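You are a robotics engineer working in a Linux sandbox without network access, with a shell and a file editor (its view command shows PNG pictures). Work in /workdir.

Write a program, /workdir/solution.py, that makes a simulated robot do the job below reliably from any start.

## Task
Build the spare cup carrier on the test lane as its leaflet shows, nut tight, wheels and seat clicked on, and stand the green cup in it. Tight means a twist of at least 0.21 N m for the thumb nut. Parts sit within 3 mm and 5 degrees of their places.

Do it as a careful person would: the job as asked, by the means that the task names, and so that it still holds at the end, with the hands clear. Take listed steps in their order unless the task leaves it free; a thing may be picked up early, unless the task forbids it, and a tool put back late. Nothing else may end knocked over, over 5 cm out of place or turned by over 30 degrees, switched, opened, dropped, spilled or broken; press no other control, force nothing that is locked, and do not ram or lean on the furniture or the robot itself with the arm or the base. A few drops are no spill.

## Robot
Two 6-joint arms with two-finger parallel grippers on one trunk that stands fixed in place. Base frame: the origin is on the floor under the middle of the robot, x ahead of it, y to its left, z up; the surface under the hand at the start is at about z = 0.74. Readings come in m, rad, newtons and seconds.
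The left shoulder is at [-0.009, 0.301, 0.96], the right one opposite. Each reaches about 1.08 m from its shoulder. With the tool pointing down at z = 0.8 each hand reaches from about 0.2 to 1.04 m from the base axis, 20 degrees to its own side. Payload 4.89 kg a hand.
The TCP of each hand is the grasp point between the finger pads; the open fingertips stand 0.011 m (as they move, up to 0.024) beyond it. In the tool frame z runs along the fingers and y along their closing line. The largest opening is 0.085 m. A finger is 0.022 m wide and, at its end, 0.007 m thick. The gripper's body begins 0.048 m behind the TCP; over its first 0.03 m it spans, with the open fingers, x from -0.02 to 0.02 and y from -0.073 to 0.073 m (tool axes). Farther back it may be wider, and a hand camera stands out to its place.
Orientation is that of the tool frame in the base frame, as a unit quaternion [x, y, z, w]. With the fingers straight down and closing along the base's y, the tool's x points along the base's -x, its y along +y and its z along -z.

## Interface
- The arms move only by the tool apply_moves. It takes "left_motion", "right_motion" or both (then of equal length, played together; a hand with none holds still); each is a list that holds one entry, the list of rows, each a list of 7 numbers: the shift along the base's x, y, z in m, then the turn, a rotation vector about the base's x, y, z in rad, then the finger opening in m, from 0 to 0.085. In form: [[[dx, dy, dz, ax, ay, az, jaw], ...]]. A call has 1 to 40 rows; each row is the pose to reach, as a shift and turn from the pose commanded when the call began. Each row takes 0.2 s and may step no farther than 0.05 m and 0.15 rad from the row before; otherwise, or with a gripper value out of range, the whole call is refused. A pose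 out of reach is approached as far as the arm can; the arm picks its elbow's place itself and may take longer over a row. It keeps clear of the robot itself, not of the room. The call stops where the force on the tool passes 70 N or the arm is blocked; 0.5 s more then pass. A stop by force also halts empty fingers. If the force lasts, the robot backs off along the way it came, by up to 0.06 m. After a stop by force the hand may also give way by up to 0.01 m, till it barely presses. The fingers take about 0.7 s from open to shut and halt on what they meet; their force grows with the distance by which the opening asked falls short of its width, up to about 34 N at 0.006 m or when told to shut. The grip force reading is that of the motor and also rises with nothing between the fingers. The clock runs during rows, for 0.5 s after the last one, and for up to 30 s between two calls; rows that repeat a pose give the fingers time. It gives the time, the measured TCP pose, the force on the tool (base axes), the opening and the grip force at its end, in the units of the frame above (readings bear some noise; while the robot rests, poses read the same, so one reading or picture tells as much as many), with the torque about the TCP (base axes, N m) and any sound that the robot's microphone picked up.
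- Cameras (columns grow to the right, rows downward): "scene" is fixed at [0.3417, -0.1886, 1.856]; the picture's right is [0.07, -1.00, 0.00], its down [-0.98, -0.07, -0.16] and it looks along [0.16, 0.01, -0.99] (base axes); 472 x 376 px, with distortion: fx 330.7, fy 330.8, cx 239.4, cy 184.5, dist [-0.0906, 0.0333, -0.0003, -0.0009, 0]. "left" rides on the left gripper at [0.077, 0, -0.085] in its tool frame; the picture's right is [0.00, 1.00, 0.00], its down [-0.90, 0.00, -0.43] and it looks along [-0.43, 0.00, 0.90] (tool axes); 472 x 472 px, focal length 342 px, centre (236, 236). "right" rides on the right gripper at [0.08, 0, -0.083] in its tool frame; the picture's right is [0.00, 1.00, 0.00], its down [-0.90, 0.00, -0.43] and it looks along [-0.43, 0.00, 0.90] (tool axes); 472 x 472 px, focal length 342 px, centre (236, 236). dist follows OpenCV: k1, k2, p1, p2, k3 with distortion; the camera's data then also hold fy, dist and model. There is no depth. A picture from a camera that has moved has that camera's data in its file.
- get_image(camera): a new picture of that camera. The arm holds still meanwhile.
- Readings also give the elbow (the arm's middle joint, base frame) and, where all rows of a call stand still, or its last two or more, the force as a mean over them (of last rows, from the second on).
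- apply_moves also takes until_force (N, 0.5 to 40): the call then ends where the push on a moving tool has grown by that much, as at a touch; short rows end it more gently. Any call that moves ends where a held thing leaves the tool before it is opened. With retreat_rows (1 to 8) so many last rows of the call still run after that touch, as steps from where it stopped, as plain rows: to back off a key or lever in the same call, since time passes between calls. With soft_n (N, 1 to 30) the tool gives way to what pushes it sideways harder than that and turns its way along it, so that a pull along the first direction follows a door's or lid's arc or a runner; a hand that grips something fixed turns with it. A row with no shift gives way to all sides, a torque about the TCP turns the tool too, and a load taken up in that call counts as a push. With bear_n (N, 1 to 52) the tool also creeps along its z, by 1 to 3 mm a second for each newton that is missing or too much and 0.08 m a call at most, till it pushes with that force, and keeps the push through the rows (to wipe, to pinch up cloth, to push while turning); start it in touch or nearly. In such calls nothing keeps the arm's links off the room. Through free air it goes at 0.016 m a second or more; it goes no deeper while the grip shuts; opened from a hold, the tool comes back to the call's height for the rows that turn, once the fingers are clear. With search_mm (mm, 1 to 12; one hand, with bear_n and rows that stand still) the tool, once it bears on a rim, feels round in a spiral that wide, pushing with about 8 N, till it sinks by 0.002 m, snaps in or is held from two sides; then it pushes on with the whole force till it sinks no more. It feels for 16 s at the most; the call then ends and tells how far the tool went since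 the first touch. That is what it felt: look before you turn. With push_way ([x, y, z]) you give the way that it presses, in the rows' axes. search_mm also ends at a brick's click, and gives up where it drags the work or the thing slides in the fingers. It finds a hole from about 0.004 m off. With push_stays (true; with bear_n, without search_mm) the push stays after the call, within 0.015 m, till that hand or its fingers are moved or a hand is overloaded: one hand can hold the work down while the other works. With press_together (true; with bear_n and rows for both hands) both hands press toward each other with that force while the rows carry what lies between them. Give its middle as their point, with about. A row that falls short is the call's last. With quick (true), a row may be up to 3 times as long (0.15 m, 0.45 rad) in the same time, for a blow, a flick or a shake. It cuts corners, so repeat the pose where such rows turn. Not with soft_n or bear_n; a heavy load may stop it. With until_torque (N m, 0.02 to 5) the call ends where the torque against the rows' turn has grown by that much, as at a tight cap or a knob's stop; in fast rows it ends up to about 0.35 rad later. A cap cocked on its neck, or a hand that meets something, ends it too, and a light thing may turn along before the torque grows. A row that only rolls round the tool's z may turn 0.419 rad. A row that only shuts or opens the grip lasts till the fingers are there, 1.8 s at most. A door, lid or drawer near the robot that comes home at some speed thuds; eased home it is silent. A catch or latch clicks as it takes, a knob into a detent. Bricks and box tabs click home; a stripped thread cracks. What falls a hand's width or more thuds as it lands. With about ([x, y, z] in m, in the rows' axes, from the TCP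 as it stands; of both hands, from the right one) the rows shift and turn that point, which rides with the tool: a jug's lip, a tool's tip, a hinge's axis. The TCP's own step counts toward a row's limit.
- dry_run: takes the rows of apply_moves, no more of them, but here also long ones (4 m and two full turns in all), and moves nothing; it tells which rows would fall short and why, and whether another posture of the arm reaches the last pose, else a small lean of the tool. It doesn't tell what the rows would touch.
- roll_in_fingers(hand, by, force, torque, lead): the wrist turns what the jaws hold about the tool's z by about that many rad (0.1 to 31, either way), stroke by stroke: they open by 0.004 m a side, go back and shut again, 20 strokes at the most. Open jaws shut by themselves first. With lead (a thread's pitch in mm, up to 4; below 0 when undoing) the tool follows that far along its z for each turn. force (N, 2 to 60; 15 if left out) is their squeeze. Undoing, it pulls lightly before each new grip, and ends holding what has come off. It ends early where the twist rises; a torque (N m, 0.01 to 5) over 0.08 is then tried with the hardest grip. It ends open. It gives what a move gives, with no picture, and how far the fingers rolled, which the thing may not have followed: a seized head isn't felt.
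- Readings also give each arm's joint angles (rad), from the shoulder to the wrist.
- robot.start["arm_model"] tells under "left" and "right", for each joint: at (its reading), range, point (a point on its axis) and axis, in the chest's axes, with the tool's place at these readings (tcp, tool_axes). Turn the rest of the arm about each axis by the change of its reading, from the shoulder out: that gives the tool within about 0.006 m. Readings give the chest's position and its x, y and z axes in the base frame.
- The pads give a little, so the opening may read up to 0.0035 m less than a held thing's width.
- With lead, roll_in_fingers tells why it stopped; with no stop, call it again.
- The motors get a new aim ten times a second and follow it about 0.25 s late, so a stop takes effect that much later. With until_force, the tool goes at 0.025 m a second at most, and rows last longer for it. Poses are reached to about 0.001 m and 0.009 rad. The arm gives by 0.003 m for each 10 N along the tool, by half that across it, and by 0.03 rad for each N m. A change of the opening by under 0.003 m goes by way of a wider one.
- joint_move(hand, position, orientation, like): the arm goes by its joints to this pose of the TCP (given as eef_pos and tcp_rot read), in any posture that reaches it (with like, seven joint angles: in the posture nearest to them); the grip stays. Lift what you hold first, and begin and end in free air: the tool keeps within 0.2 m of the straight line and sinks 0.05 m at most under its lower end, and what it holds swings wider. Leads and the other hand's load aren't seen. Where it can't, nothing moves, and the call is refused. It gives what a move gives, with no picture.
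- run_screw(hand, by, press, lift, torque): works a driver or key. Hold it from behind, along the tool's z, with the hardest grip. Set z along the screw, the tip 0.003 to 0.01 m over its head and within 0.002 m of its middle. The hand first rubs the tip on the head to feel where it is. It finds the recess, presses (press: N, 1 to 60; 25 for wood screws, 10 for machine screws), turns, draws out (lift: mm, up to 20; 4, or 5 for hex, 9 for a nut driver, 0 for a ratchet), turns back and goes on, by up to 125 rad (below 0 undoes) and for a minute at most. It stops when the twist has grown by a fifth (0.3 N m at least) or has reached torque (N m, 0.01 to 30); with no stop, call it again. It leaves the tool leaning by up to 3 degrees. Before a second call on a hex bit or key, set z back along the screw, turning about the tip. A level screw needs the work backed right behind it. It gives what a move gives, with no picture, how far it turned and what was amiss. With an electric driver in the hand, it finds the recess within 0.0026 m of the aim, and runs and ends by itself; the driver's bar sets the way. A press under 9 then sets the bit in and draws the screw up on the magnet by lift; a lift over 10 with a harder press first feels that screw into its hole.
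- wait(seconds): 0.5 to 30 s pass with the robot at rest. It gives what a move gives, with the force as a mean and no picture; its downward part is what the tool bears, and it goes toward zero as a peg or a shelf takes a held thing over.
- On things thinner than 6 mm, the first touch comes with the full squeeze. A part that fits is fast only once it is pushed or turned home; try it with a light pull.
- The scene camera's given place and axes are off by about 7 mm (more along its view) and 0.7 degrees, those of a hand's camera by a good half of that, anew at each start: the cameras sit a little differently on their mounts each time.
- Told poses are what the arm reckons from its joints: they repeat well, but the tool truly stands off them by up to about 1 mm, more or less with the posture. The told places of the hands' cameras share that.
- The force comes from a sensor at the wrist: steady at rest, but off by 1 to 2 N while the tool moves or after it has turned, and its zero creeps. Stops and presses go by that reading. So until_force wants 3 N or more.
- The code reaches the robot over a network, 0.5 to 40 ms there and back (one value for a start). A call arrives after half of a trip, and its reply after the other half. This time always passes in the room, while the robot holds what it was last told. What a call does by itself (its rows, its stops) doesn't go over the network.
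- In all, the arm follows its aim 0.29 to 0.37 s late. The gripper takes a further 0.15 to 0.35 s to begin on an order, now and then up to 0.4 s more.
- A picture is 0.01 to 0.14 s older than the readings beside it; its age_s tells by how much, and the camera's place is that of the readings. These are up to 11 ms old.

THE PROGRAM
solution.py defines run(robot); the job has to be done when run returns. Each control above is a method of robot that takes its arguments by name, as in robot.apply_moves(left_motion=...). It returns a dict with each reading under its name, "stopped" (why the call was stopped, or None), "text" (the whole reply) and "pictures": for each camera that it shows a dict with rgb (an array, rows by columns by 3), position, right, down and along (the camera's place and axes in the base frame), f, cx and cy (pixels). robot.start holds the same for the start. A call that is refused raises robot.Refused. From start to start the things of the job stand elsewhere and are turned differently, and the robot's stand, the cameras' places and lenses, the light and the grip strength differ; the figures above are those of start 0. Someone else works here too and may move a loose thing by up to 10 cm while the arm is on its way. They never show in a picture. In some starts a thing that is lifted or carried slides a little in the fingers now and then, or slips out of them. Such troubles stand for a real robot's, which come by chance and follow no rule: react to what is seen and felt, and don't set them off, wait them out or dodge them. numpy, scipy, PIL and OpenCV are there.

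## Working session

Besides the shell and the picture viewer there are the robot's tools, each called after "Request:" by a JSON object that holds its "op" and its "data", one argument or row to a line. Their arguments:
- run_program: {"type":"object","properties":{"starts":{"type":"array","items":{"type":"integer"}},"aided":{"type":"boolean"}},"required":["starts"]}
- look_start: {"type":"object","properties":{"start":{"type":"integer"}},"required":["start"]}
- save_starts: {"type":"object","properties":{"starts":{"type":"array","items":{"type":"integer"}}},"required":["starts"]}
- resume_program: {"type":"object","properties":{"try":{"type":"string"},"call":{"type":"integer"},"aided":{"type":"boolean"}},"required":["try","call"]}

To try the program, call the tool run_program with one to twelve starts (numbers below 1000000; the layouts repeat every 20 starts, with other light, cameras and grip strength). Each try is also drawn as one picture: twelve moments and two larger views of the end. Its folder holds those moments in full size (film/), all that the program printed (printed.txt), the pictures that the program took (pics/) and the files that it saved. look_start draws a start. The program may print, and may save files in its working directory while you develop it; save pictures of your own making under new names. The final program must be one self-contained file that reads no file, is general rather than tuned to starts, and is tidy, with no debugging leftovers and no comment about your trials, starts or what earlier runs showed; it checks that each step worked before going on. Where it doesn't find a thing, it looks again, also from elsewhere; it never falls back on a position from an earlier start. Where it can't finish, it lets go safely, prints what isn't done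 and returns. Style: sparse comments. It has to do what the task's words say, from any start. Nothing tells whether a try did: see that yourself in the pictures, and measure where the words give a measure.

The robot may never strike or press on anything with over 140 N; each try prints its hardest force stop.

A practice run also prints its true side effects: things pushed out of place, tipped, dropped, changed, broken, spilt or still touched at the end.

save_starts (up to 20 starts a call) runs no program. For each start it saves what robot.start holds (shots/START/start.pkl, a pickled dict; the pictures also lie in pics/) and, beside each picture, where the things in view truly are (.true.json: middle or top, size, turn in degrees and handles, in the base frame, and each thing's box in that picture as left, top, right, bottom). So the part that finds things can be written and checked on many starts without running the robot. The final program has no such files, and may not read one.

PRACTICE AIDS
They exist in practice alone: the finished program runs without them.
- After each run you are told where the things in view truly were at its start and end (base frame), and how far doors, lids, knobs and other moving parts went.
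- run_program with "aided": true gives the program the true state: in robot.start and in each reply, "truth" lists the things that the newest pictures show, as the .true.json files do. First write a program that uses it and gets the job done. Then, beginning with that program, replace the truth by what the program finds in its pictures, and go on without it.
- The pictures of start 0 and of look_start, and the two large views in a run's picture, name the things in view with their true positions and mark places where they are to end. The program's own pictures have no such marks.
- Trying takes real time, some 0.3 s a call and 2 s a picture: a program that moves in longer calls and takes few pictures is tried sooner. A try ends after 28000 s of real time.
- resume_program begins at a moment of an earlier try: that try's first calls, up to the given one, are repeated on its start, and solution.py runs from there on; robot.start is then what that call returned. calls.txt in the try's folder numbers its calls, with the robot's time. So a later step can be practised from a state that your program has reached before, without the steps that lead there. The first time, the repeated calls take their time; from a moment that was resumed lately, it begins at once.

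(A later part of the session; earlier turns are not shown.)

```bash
            for kind, lack in lacking.items():
                ways = [(0, TABLE, False)] + [(0, TABLE + REST_HEIGHT, False)] * (kind == 'seal')
                if stray:
                    ways += [(tilt, TABLE + z * MM, True) for tilt in [0, *LYING_TILTS.get(kind, [])]
                             for z in (0, 10, 20, 30, 40, 55, 75) if tilt or z or kind in LARGE]
                for tilt, base, anyhow in ways:
                    guesses = self.guesses(Stance(kind, tilt), plan, base, anyhow)
                    found += [(self.confirm(thing, views) - 0.04 * thing.askew, thing)
                              for thing in itertools.islice(guesses, lack + 3)]
            for score, thing in sorted(found, key=lambda entry: -entry[0]):
                if score > least and thing.kind in self.missing() and self.has_room(thing):
                    self.things.append(thing)
                    if thing.kind == 'seal' and not thing.askew and thing.pose.p[2] > TABLE + REST_HEIGHT / 2:
                        self.things = [other for other in self.things if other.kind != 'rest']
                        self.things.append(Thing('rest', Pose([*thing.pose.p[:2], TABLE])))

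    def nearest_arm(self, point):
        return min(self.arms, key=lambda arm: norm((point - arm.base)[:2]) + 0.1 * (arm is not self.active))

    def look_closer(self, spot, looks, stray):
        views = []
        for distance, slant in looks:
            try:
                views.append(self.look_at(self.nearest_arm(spot), spot, distance, unlike=views, slant=slant))
            except Trouble:
                continue
            if len(views) > 1:
                self.collect(views, spot[:2] - 0.2, spot[:2] + 0.2, least=0.35, stray=stray)
                if not self.missing():
                    break

    def search_table(self, near, stray=False):
        """Looks over the table, closer each time, till all parts are known."""
        for distance, slant in ((0.3, 0.0), (0.24, 0.4)):
            step = 0.75 * distance
            grid = itertools.product(np.arange(-0.3, 0.3, step), np.arange(-0.42, 0.55, step), [0])
            for spot in sorted(self.lane.pose.p + list(grid), key=lambda spot: norm(spot - near)):
                if self.missing():
                    self.look_closer(spot, [(distance, slant), (distance - 0.03, 0.3)], stray)
        if self.missing():
            raise Trouble('not found: ' + ', '.join(self.missing()))

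    def find_parts(self):
        middle = self.lane.pose.p
        self.collect(self.views, middle[:2] - [0.38, 0.54], middle[:2] + [0.38, 0.48])
        self.search_table(middle)
        self.views, self.floor = [], TABLE
        self.field = cv2.convexHull(np.float32([thing.pose.p[:2] / MM for thing in self.things]))

    def find_again(self, thing, stray):
        """Forgets where a part was and looks for it, first around that place."""
        spot = np.r_[thing.pose.p[:2], TABLE]
        self.things.remove(thing)
        self.headroom = thing.shape.high
        self.look_closer(spot, [(0.3, 0.0), (0.26, 0.3), (0.2, 0.3)], stray)
        self.search_table(spot, stray=True)
        self.headroom = 0
EOF
cat > src/h_grasps.py <<'EOF'


class Grasp:
    """The tool's pose in the frame of the part that it holds."""

    def __init__(self, width, tip, yaw, lean, out=0, aside=0, roll=0, cost=0):
        self.width, self.axial = width * MM, lean == out == aside == 0
        self.cost = cost + 1.6 * abs(lean) + 0.25 * (lean < 0)
        R = attitude(yaw, lean, -np.sign(out) * np.radians(roll))
        low_corner = -np.sign(lean) * R[:, 0]
        shift = min(11 * abs(np.sin(lean)), 8)
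        touch = spin(yaw) @ [aside, out, tip + (11 - shift) * abs(np.sin(lean))]
        self.pose = Pose((touch - shift * low_corner) * MM - fingertip(self.width) * R[:, 2], R)
        self.wide, self.ajar = min(self.width + 11 * MM, OPEN), min(self.width + (4 if out else 6) * MM, OPEN)


def grasps(width, tip, yaws=(0,), leans=(0, 10, 20, 30, 40, 50, -10, -20, -30), out=0, **options):
    return [Grasp(width, tip, np.radians(yaw), np.radians(lean), side, **options)
            for yaw in yaws for lean in leans for side in {out, -out}]


def cylinder_grasps(width, tip):
    off_centre = [grasps(width, tip, leans=(0, 15, -15), aside=5 * side, cost=0.45) for side in SIDES]
    return grasps(width, tip) + off_centre[0] + off_centre[1]


def righting_grasps(width, tip, radius, yaws=(0,)):
    """Steep grasps, which suit a part both lying on its side and upright."""
    found = []
    for lean in (52, 60, 67, -28, -36):
        overhang = (11 + min(11 * abs(np.sin(np.radians(lean))), 8)) * np.cos(np.radians(lean)) - radius + 1.8
        found += grasps(width, tip, yaws, [lean], aside=np.sign(lean) * max(overhang, 0), cost=0.7 * (lean < 0))
    return found


GRASPS = {
    'clamp': grasps(26, 1.5, (0, 180)) + grasps(75.8, 18, (90, 270), cost=0.5),
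    'sled': grasps(16, 9, range(0, 360, 15)),
    'wheel': cylinder_grasps(21.5, 4),
    'seal': grasps(13, 1.2, leans=(0, 10, 20, 28, -10, -20), out=50.3),
    'drum': grasps(25.4, 6.5, range(0, 360, 15), leans=(0, 10, 20, 30, -10, -20)),
    'nut': cylinder_grasps(27.6, 3),
    'weight': cylinder_grasps(24.9, 8),
    'slug': cylinder_grasps(14, 12),
    'seat': grasps(15.4, 14, out=39.3),
    'cup': grasps(5, 86, out=39.6, roll=7),
}
RIGHTING_GRASPS = {
    'clamp': righting_grasps(75.8, 14, 7, (90, 270)),
    'wheel': righting_grasps(21.5, 1.5, 10.8),
    'nut': righting_grasps(27.6, 1.5, 13.5),
    'weight': righting_grasps(24.9, 3, 12.2),
    'slug': righting_grasps(14, 3, 6.9),
    'cup': righting_grasps(71, 35, 35),
}
WALL_GRASPS = grasps(4, 24, range(0, 360, 15), leans=(0, 15, 30), out=58.8)


def same_poses(thing, pose):
    """The poses in which a part looks and serves just as in this one."""
    if thing.shape.round and pose.tilt <= TOPPLED:
        return [pose.spun(yaw - pose.yaw) for yaw in np.radians(np.arange(0, 360, 2 if thing.kind == 'seal' else 7.5))]
    if thing.shape.round:
        pose = pose.spun(np.arctan2(pose.R[2, 1], pose.R[2, 0]))
    ends = [pose]
    if thing.kind in SMALL:
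        ends.append(pose * Pose((thing.shape.low + thing.shape.high) * UP, turn([np.pi, 0, 0])))
    return [end.spun(yaw) for end in ends for yaw in (0, np.pi)]


class Transfer:
    """One way to bring a part from where it is to a goal."""

    def __init__(self, cost, arm, thing, grasp, start, goal):
        self.cost, self.arm, self.thing, self.grasp, self.start, self.goal = cost, arm, thing, grasp, start, goal


def transfers(relief, arm, thing, start, goal, grasp):
    """The ways to bring a part from start to goal with this grasp."""
    ends = []
    for pose, jaw in ((start, grasp.wide), (goal.moved(MM * UP), grasp.ajar)):
        ends.append([])
        for same in same_poses(thing, pose):
            tool = same * grasp.pose
            cost = relief.admits(arm, tool, jaw) if tool.tilt > 1.9 else None
            if cost is not None and relief.lets_pass(arm, [tool.moved(z * UP) for z in (0.04, 0.08)]):
                ends[-1].append((cost, arm.joints(tool)[1], same))
        if not ends[-1]:
            return
    for cost, twist, same in ends[0]:
        extra, place = min(((other + 0.05 * abs(twist - turned) + 0.04 * abs(turned), place)
                            for other, turned, place in ends[1]), key=lambda entry: entry[0])
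        yield Transfer(grasp.cost + cost + extra, arm, thing, grasp, same, place.moved(-MM * UP))


class Planner(Scout):
    """Chooses how to grip the parts."""

    def hover(self, pose, jaws, load=None):
        """The pose raised till the fingers and a load are clear of what is under them."""
        points = np.vstack([hand_points(round(jaw / MM))[0] for jaw in jaws] + ([] if load is None else [load]))
        return pose.moved(max(11 * MM - self.relief.above(self.relief.wide, pose(points)), 20 * MM) * UP)

    def ways(self, things, goal, choices, tried):
        """The ways to bring one of the things to the goal, the best first, unlike those tried before."""
        queue, order = [], itertools.count()
        for grasp in sorted(choices, key=lambda grasp: grasp.cost):
            while queue and queue[0][0] <= grasp.cost:
                yield heapq.heappop(queue)[-1]
            for thing, arm in itertools.product(things, self.arms):
                for way in transfers(self.relief, arm, thing, thing.pose, goal, grasp):
                    repeated = sum(max(1 - angle_between(way.start.R @ grasp.pose.R, R), 0) for R in tried)
                    heapq.heappush(queue, (way.cost + 0.15 * (arm is not self.active) + 0.7 * repeated, next(order), way))
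        while queue:
            yield heapq.heappop(queue)[-1]

    def passable(self, way):
        arm, grasp = way.arm, way.grasp
        load = grasp.pose.inv()(way.thing.shape.points)
        fetch = self.hover(way.start * grasp.pose, [grasp.width])
        bring = self.hover(way.goal * grasp.pose, [grasp.width, OPEN], load)
        return (self.route(arm, bring, fetch, hand_outline(grasp.wide, load))
                and self.route(arm, bring, arm.home, hand_outline(OPEN))
                and self.route(arm, fetch, bring, hand_outline(grasp.wide)))

    def plan(self, things, goal, choices, tried=()):
        return next(filter(self.passable, itertools.islice(self.ways(things, goal, choices, tried), 40)), None)

    def free_spots(self, thing):
        """Places on the table where a part can be set down and gripped anew, the best first."""
        reach, relief = thing.shape.reach, self.relief
        disc = np.vstack([circle((0, 0), r, 0)[0] for r in np.arange(4 * MM, reach + 0.032, 0.012)])
        spots = []
        for x, y in itertools.product(np.arange(-0.26, 0.2, 0.03), np.arange(-0.36, 0.36, 0.03)):
            spot = self.lane.pose.p + [x, y, 0]
            inside = cv2.pointPolygonTest(self.field, tuple(map(float, spot[:2] / MM)), True) * MM
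            if inside > 0.5 * reach and relief.above(relief.wide, spot + disc) > -MM:
                spots.append(Pose(spot, spin(self.lane.pose.yaw)))
        return sorted(spots, key=lambda spot: norm(spot.p - thing.pose.p) + 0.8 * norm(spot.p - self.lane.pose.p))

    def plan_shift(self, thing, suits, tried):
        """A way to set a part down upright on a free spot that suits."""
        choices = RIGHTING_GRASPS.get(thing.kind, []) if thing.toppled else GRASPS[thing.kind]
        if any(self.relief.admits(arm, same * grasp.pose, grasp.wide) is not None
               for grasp in choices for arm in self.arms for same in same_poses(thing, thing.pose)):
            for spot in itertools.islice(filter(suits, self.free_spots(thing)), 25):
                if way := self.plan([thing], spot, choices, tried):
                    return way
        return None

    def plan_detour(self, thing, goal, choices, tried):
        """For a part that cannot go straight to its goal: a way to regrip it, or to move a neighbour aside."""
        def serves(spot):
            return any(any(transfers(self.relief, arm, thing, spot, goal, grasp))
                       for grasp in choices for arm in self.arms)

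        way = self.plan_shift(thing, serves, tried)
        neighbours = [other for other in self.things if other.kind in GRASPS and not other.fixed and other is not thing
                      and norm(other.pose.p - thing.pose.p) < 0.2]
        for other in sorted(neighbours, key=lambda other: other.gaps(thing).min()):
            if way is None:
                self.things.remove(other)
                in_the_way = self.plan_shift(thing, serves, tried)
                self.things.append(other)
                way = in_the_way and self.plan_shift(other, lambda spot: norm(spot.p - thing.pose.p) > 0.2, tried)
        return way
EOF
cat > src/i_job.py <<'EOF'


class Misplaced(Trouble):
    """A part is not where it was taken to be."""


class Handler(Planner):
    """Picks parts up and sets them down."""

    def look_from(self, arm, pose):
        self.travel(arm, pose)
        return arm.look()

    def look_down_on(self, arm, thing, hover):
        """A picture from straight above the thing, with the tool turned as it is at the hover."""
        ahead = spin(swing_and_yaw(hover.R)[1])
        for shift in ((0.065, 0, 0.035), (0.06, 0.03, 0.05), (0.06, -0.03, 0.05), (0.03, 0.05, 0.05),
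                      (0.03, -0.05, 0.05), (0, 0.05, 0.05), (0, -0.05, 0.05), (0.02, 0, 0.05), (0, 0, 0.04)):
            pose = hover.moved(ahead @ shift + 0.5 * min(thing.shape.reach, 0.06) * UP)
            if self.relief.admits(arm, pose, arm.jaw) is not None and self.route(arm, pose):
                return self.look_from(arm, pose)
        return self.look_from(arm, hover)

    def measure(self, thing, views):
        """Corrects a thing's pose; tells how well each picture shows it and how much higher than taken it seems."""
        shape, pose, others = thing.shape, thing.pose, self.around(thing)
        grid = np.arange(-4, 4.1, 0.5) * MM
        shifts = np.array(list(itertools.product(grid, grid, [0])))
        start = pose.moved(shifts[support(shape, pose, views[:1], others, shifts).argmax()])
        seen = fit(shape, start, views, ASKEW if thing.askew else LEVEL, others, (5, 4, 3, 2, 2, 1.5), prior=pose)[0]
        thing.pose = seen if thing.askew else seen.at_height(pose.p[2])
        return [support(shape, seen, [view], others)[0] for view in views], seen.p[2] - pose.p[2]

    def take_hold(self, way):
        """Looks closely at the part and closes the fingers on it."""
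        arm, thing, grasp = way.arm, way.thing, way.grasp
        self.engage(arm)
        thing.pose, arm.jaw = way.start, grasp.wide
        views = []
        for least in (0.27, 0.2):
            hover = self.hover(thing.pose * grasp.pose, [grasp.width])
            views.append(self.look_from(arm, hover) if views else self.look_down_on(arm, thing, hover))
            scores, rise = self.measure(thing, views)
            if scores[-1] < least or abs(rise) > 7 * MM:
                raise Misplaced(f'the {thing.kind} is not where it was seen')
        tool = thing.pose * grasp.pose
        arm.move(straight(arm.aim, tool.at_height(arm.aim.p[2])))
        if arm.feel(tool, 5, step=4 * MM) and arm.pose.p[2] > tool.p[2] + 2 * MM:
            raise Misplaced(f'the fingers met something on their way down to the {thing.kind}')
        arm.grip(0)
        if abs(arm.width - grasp.width) > 3.5 * MM:
            width = arm.width
            arm.grip(grasp.wide)
            raise Misplaced(f'the fingers closed to {width / MM:.0f} mm on the {thing.kind}')
        held = arm.pose.inv() * thing.pose
        thing.in_hand = held.moved([0, grasp.pose.inv().p[1] - held.p[1], 0])
        thing.held_width, arm.load = arm.width, thing

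    def lift(self, arm):
        arm.withdraw(self.hover(arm.aim, [arm.width], arm.load.in_hand(arm.load.shape.points)))

    def check_hold(self, arm):
        """Looks how the part lies in the fingers; it may have slid down or turned between them."""
        thing, view = arm.load, arm.look()
        if not arm.holds:
            raise Trouble(f'the {thing.kind} has slipped out of the fingers')
        shape, held, axes = thing.shape, view.tool * thing.in_hand, spin(swing_and_yaw(view.tool.R)[1])
        grip = view.tool([0, 0, fingertip(arm.width) - 5 * MM])

        def fitted(asides, drops, turns, loose):
            shifts = np.array(list(itertools.product(asides, (-0.7, 0, 0.7), drops))) * MM @ axes.T
            swung = [Pose(grip, turn(angle * axes[:, 1])) * held.moved(-grip) for angle in np.radians(turns)]
            scores = np.array([support(shape, pose, [view], shifts=shifts) for pose in swung])
            which, shift = np.unravel_index(scores.argmax(), scores.shape)
            start = swung[which].moved(shifts[shift])
            pose = fit(shape, start, [view], loose, spans=(4, 3, 2, 2, 1.5), axes=axes)[0]
            return support(shape, pose, [view])[0], pose

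        options = [fitted([0], [0], [0], [0.15 * MM, 0.7 * MM, 1.5 * MM, 0.02, 0.02, 0.02]),
                   fitted([0], np.arange(-12, 4, 0.6), [0], [0.15 * MM, 0.7 * MM, 1.5 * MM, 0.02, 0.03, 0.02]),
                   fitted(range(-8, 9), range(-10, 4), range(-20, 21, 4), [MM, 0.7 * MM, MM, 0.03, 0.05, 0.02])]
        score, pose = max(((score - 0.06 * k, pose) for k, (score, pose) in enumerate(options)), key=lambda o: o[0])
        if norm(pose.p - held.p) < 2.2 * MM:
            pose = pose.at_height(held.p[2])
        thing.in_hand = view.tool.inv() * pose
        return score

    def lower(self, arm, goal):
        """Carries the part over the goal, lowers it till it touches and tells the tool's height for the goal."""
        thing = arm.load
        self.travel(arm, self.hover(goal * thing.in_hand.inv(), [arm.width], thing.in_hand(thing.shape.points)))
        self.check_hold(arm)
        tool = goal * thing.in_hand.inv()
        arm.move(straight(arm.aim, tool.at_height(arm.aim.p[2])))
        arm.feel(tool.moved(-7 * MM * UP), 8)
        if not arm.holds:
            raise Trouble(f'the {thing.kind} has slipped out of the fingers')
        return tool.p[2]

    def let_go(self, arm, grasp):
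        thing = arm.load
        thing.pose, arm.load = arm.pose * thing.in_hand, None
        arm.grip(min(max(grasp.ajar, arm.width + 4 * MM), OPEN))
        self.clear(arm)

    def clear(self, arm):
        arm.withdraw(self.hover(arm.aim, [arm.width, OPEN]))
        arm.jaw = OPEN

    def set_down(self, arm, grasp, goal):
        thing = arm.load
        gap = -self.lower(arm, goal) + arm.pose.p[2]
        if abs(gap) > 6 * MM:
            raise Trouble(f'the {thing.kind} did not come down on the table')
        self.let_go(arm, grasp)
        thing.pose = goal

    def shift(self, way):
        self.take_hold(way)
        self.lift(way.arm)
        self.set_down(way.arm, way.grasp, way.goal)
        way.thing.askew = False

    def put_back(self, way):
        """Frees the hand of a part that it still holds, at the spot that the part came from or at another."""
        arm, thing = way.arm, way.thing
        for spot in [way.start, *self.free_spots(thing)[:9:4]]:
            places = [same for same in same_poses(thing, spot)
                      if self.relief.admits(arm, same * thing.in_hand.inv(), way.grasp.ajar) is not None]
            if places and arm.holds:
                try:
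                    self.lift(arm)
                    return self.set_down(arm, way.grasp, min(places, key=lambda p: angle_between(p.R, way.start.R)))
                except Trouble as trouble:
                    print(trouble)
EOF
cat > src/j_build.py <<'EOF'


class Step:
    """A part and its place in the frame of the thing that takes it; slack is how high it may seem when in (mm)."""

    def __init__(self, kind, holder, at, slack, clicks=False):
        self.kind, self.holder, self.clicks = kind, holder, clicks
        self.at, self.slack = np.array(at) * MM, slack * MM

    def place(self, holder):
        return Pose(holder.pose.p + spin(holder.pose.yaw) @ self.at, spin(holder.pose.yaw))


STEPS = [
    Step('clamp', 'lane', (0, 0, 14.4), 3.4),
    Step('sled', 'clamp', (0, 0, 10.1), 6),
    *[Step('wheel', 'sled', (x, y, 6.9), 5, clicks=True) for x, y in CORNERS],
    Step('seal', 'sled', (0, 0, 6.3), 6),
    Step('drum', 'sled', (0, 0, 11.6), 6),
    Step('nut', 'sled', (0, 0, 29.5), 3),
    *[Step('weight', 'clamp', (33 * s, 0, 25.9), 6) for s in SIDES],
    *[Step('slug', 'drum', (0, 38 * s, 4.2), 3.4) for s in SIDES],
    Step('seat', 'drum', (0, 0, 32.7), 3.4, clicks=True),
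    Step('cup', 'seat', (0, 0, 10.2), 7),
]
THREAD_LENGTH, THREAD_PITCH, NUT_TORQUE = 7 * MM, 1.25, 0.3


class Builder(Handler):
    """Puts the carrier together."""

    def part(self, kind):
        return next(thing for thing in self.things if thing.kind == kind)

    def inspect(self, arm, thing, hover):
        views = [self.look_down_on(arm, thing, hover), self.look_from(arm, hover)]
        scores, rise = self.measure(thing, views)
        return max(scores) > 0.3 and min(scores) > 0.15, rise

    def insert(self, step, arm, goal):
        """Lowers the part into its place, feeling round for it and pushing it home where that is needed."""
        thing, snaps = arm.load, arm.snaps
        for reach in (4, 6):
            home = self.lower(arm, goal)
            if arm.pose.p[2] - home > 0.65 * step.slack and not (step.clicks and arm.snaps > snaps):
                arm.press(12, search_mm=reach)
            for force in (20, 32):
                if step.clicks and arm.snaps == snaps and arm.holds and arm.pose.p[2] - home < step.slack:
                    arm.press(force)
            if not arm.holds:
                raise Trouble(f'the {thing.kind} has slipped out of the fingers')
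            if arm.snaps > snaps if step.clicks else abs(arm.pose.p[2] - home) < step.slack:
                return
            self.lift(arm)
        raise Trouble(f'the {thing.kind} does not go into its place')

    def tighten(self, arm):
        nut, start = arm.load, arm.pose.p[2]
        nut.pose, arm.load = arm.pose * nut.in_hand, None
        for _ in range(6):
            arm.screw(25, THREAD_PITCH, torque=NUT_TORQUE)
            if arm.stopped or start - arm.pose.p[2] > THREAD_LENGTH + 3 * MM:
                break
        tight = 'torque asked for' in (arm.stopped or '')
        self.clear(arm)
        return tight

    def put_in(self, step, way):
        arm, thing, grasp, holder = way.arm, way.thing, way.grasp, self.part(step.holder)
        self.engage(arm)
        arm.jaw = OPEN
        hover = self.hover(way.goal * grasp.pose, [grasp.width, OPEN], grasp.pose.inv()(thing.shape.points))
        yaw = way.goal.yaw - holder.pose.yaw
        if not self.inspect(arm, holder, hover)[0]:
            raise Trouble(f'the {holder.kind} is not seen in its place')
        goal = step.place(holder).spun(yaw)
        self.take_hold(way)
        self.lift(arm)
        if step.kind == 'nut':
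            self.insert(step, arm, goal.moved(THREAD_LENGTH * UP))
            if not self.tighten(arm):
                raise Trouble('the nut is not tight')
        else:
            self.insert(step, arm, goal)
            self.let_go(arm, grasp)
        thing.pose, thing.askew = goal, False
        if not step.clicks and not self.sits(step, arm, thing, goal, hover):
            raise Misplaced(f'the {thing.kind} is not seen in its place')
        thing.fixed = True

    def sits(self, step, arm, thing, goal, hover):
        for raised in (0.02, 0.05):
            thing.pose = goal
            seen, rise = self.inspect(arm, thing, hover.moved(raised * UP))
            if seen and abs(rise) < step.slack and norm(thing.pose.p - goal.p) < 3.5 * MM:
                return True
        return False

    def recover(self, way, trouble):
        """Frees the hand after a trouble and finds the part again if it is lost."""
        arm, thing = way.arm, way.thing
        if arm.holds:
            self.put_back(way)
        if arm.holds:
            raise Trouble(f'the {thing.kind} cannot be set down')
        dropped = arm.load is not None
        if dropped:
            thing.pose, arm.load = arm.pose * thing.in_hand, None
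            self.things.remove(thing)
            self.clear(arm)
            self.things.append(thing)
        elif self.active is arm:
            self.clear(arm)
        if dropped or isinstance(trouble, Misplaced):
            self.find_again(thing, stray=True)

    def install(self, step):
        choices = [grasp for grasp in GRASPS[step.kind] if grasp.axial or step.kind != 'nut']
        tried = []
        for _ in range(10):
            spare = [thing for thing in self.things if thing.kind == step.kind and not thing.fixed]
            goal = step.place(self.part(step.holder))
            astray = [thing for thing in spare if thing.toppled or thing.askew]
            direct = self.plan([thing for thing in astray or spare if not thing.toppled], goal, choices, tried)
            way = direct or next(filter(None, (self.plan_detour(thing, goal, choices, tried)
                                               for thing in astray + spare)), None)
            if way is None:
                raise Trouble(f'there is no way to grip the {step.kind}')
            try:
                if direct:
                    return self.put_in(step, way)
                self.shift(way)
            except Trouble as trouble:
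                print(trouble)
                tried.append(way.start.R @ way.grasp.pose.R)
                self.recover(way, trouble)
        raise Trouble(f'the {step.kind} could not be put in its place')

    def build(self):
        self.survey()
        self.find_parts()
        for step in STEPS:
            self.install(step)
        self.park(self.active)
EOF
python3 - <<'EOF'
def sub(path, a, b):
    s = open(path).read(); assert s.count(a) == 1, (path, a, s.count(a)); open(path, 'w').write(s.replace(a, b))
sub('/workdir/src/f_bench.py', "        self.floor = TABLE + 0.11\n", "        self.headroom = SHAPES['cup'].high\n")
sub('/workdir/src/f_bench.py', "self.lane = self.leaflet = None", "self.lane = self.leaflet = self.field = None")
sub('/workdir/src/f_bench.py', "self.floor, id(self.walls)", "self.headroom, id(self.walls)")
sub('/workdir/src/f_bench.py', "self.leaflet, self.floor)", "self.leaflet, self.headroom)")
sub('/workdir/src/g_scout.py', "self.views, self.floor = [], TABLE", "self.views, self.headroom = [], 0")
sub('/workdir/src/e_room.py', "leaflet, floor=TABLE):\n        height = np.full(self.SIZE, floor, np.float32)", "leaflet, headroom):\n        height = np.full(self.SIZE, TABLE, np.float32)")
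sub('/workdir/src/e_room.py', '''        self.easy = cv2.dilate''', '''        height = np.maximum(height, np.float32(TABLE + headroom))  # for parts whose places are not known
        self.easy = cv2.dilate''')
EOF
cat > t13.py <<'EOF'
from dev import *
lanes=pickle.load(open('lanes.pkl','rb'))
class R: pass
def alltruth(i):
    T=[]
    for f in glob.glob(f'shots/{i}/pics/*.true.json'):
        for t in json.load(open(f))['things']:
            if not any(u['name']==t['name'] and norm(np.subtract(u['centre'],t['centre']))<0.003 for u in T): T.append(t)
    return T
def setup(i):
    r=R(); r.start=shot(i); B=Builder(r); B.find_lane(); p=B.lane.pose.p
    B.lane.pose=Pose([0.582+0.05*round((p[0]-0.582)/0.05),-0.09+0.05*round((p[1]+0.09)/0.05),TABLE],spin(np.pi/2)); p=B.lane.pose.p
    B.leaflet=Thing('leaflet',Pose(p+[0.22,0,0],turn([0,-np.pi/3,0])))
    B.walls=[(p+[0,-0.498,0],np.array([0,-1.,0])),(p+[0.375,0,0],np.array([1.,0,0]))]
    for t in alltruth(i):
        if t['name'] in NAMES: B.things.append(Thing(NAMES[t['name']],true_pose(t)))
        if t['name']=='seal rest': B.things.append(Thing('rest',true_pose(t)))
    B.headroom=0; B.field=cv2.convexHull(np.float32([thing.pose.p[:2] / MM for thing in B.things]))
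    return B
def dry(B):
    out=[]
    def desc(w): return f'{w.arm.side[0]}{180-np.degrees((w.start*w.grasp.pose).tilt):.0f}/{w.cost:.1f}'
    def put_in(step,way):
        if way.cost>0.7: out.append(f'{step.kind}:{desc(way)}')
        way.thing.pose=way.goal; way.thing.fixed=True; B.active=way.arm
    def shift(way): out.append(f'SHIFT-{way.thing.kind}:{desc(way)}'); way.thing.pose=way.goal; B.active=way.arm
    B.put_in,B.shift=put_in,shift
    for step in STEPS:
        try:
            if not any(t.kind==step.kind and not t.fixed for t in B.things): raise Trouble('unseen')
            t0=time.time(); B.install(step)
            if time.time()-t0>8: out.append(f'({time.time()-t0:.0f}s)')
        except Trouble as t:
            c=[t for t in B.things if t.kind==step.kind and not t.fixed]
            out.append(f'{step.kind}:NONE{(c[0].pose.p-B.lane.pose.p)[:2].round(3)}' if c else step.kind+'?')
            if c: B.things.remove(c[0])
            th=Thing(step.kind,step.place(B.part(step.holder))); th.fixed=True; B.things.append(th)
    return ' '.join(out)
def one(i):
    B=setup(i); t0=time.time(); return f'{i} {B.lane.pose.p[:2]} {dry(B)} {round(time.time()-t0)}s'
if __name__=='__main__':
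    import multiprocessing
    cv2.setNumThreads(1)
    with multiprocessing.Pool() as p:
        for l in p.imap(one,list(map(int,sys.argv[1:])) or range(20)): print(l,flush=True)
EOF
nproc; OMP_NUM_THREADS=1 timeout 560 python3 t13.py
```

```text
2
0 [ 0.582 -0.09 ] SHIFT-cup:r7/0.6 9s
1 [ 0.682 -0.14 ] wheel:r40/1.7 SHIFT-nut:r10/0.3 SHIFT-cup:r7/0.6 weight:r10/0.7 slug:r15/1.0 8s
2 [ 0.832 -0.09 ] SHIFT-nut:r20/0.6 cup:r21/1.2 7s
3 [ 0.682 -0.14 ] wheel:r30/0.9 slug:r30/1.7 8s
4 [ 0.582 -0.14 ] SHIFT-cup:r7/0.6 clamp:r30/2.0 wheel:r15/0.9 13s
5 [ 0.632 -0.09 ] slug:r30/1.7 8s
6 [ 0.582 -0.09 ] slug:r30/1.8 cup:r21/1.2 9s
7 [ 0.732 -0.09 ] SHIFT-nut:r30/0.9 9s
8 [ 0.732 -0.09 ]  7s
9 [ 0.682 -0.19 ] clamp:r30/1.2 SHIFT-nut:l15/1.0 8s
10 [ 0.632 -0.09 ]  8s
11 [ 0.682 -0.09 ] wheel:r40/1.2 weight:r30/1.0 slug:r15/0.9 6s
12 [ 0.682 -0.09 ] slug:r30/1.7 9s
13 [ 0.682 -0.14 ] wheel:r30/1.1 slug:l0/1.2 10s
14 [ 0.632 -0.09 ] SHIFT-nut:r20/0.7 slug:r40/2.2 10s
15 [ 0.632 -0.09 ] slug:r15/1.2 11s
16 [ 0.732 -0.09 ] wheel:r30/0.9 slug:r15/1.0 8s
17 [ 0.732 -0.09 ] slug:r15/1.0 8s
18 [ 0.632 -0.09 ] clamp:r30/1.2 8s
19 [ 0.632 -0.14 ] wheel:r20/0.8 9s
```

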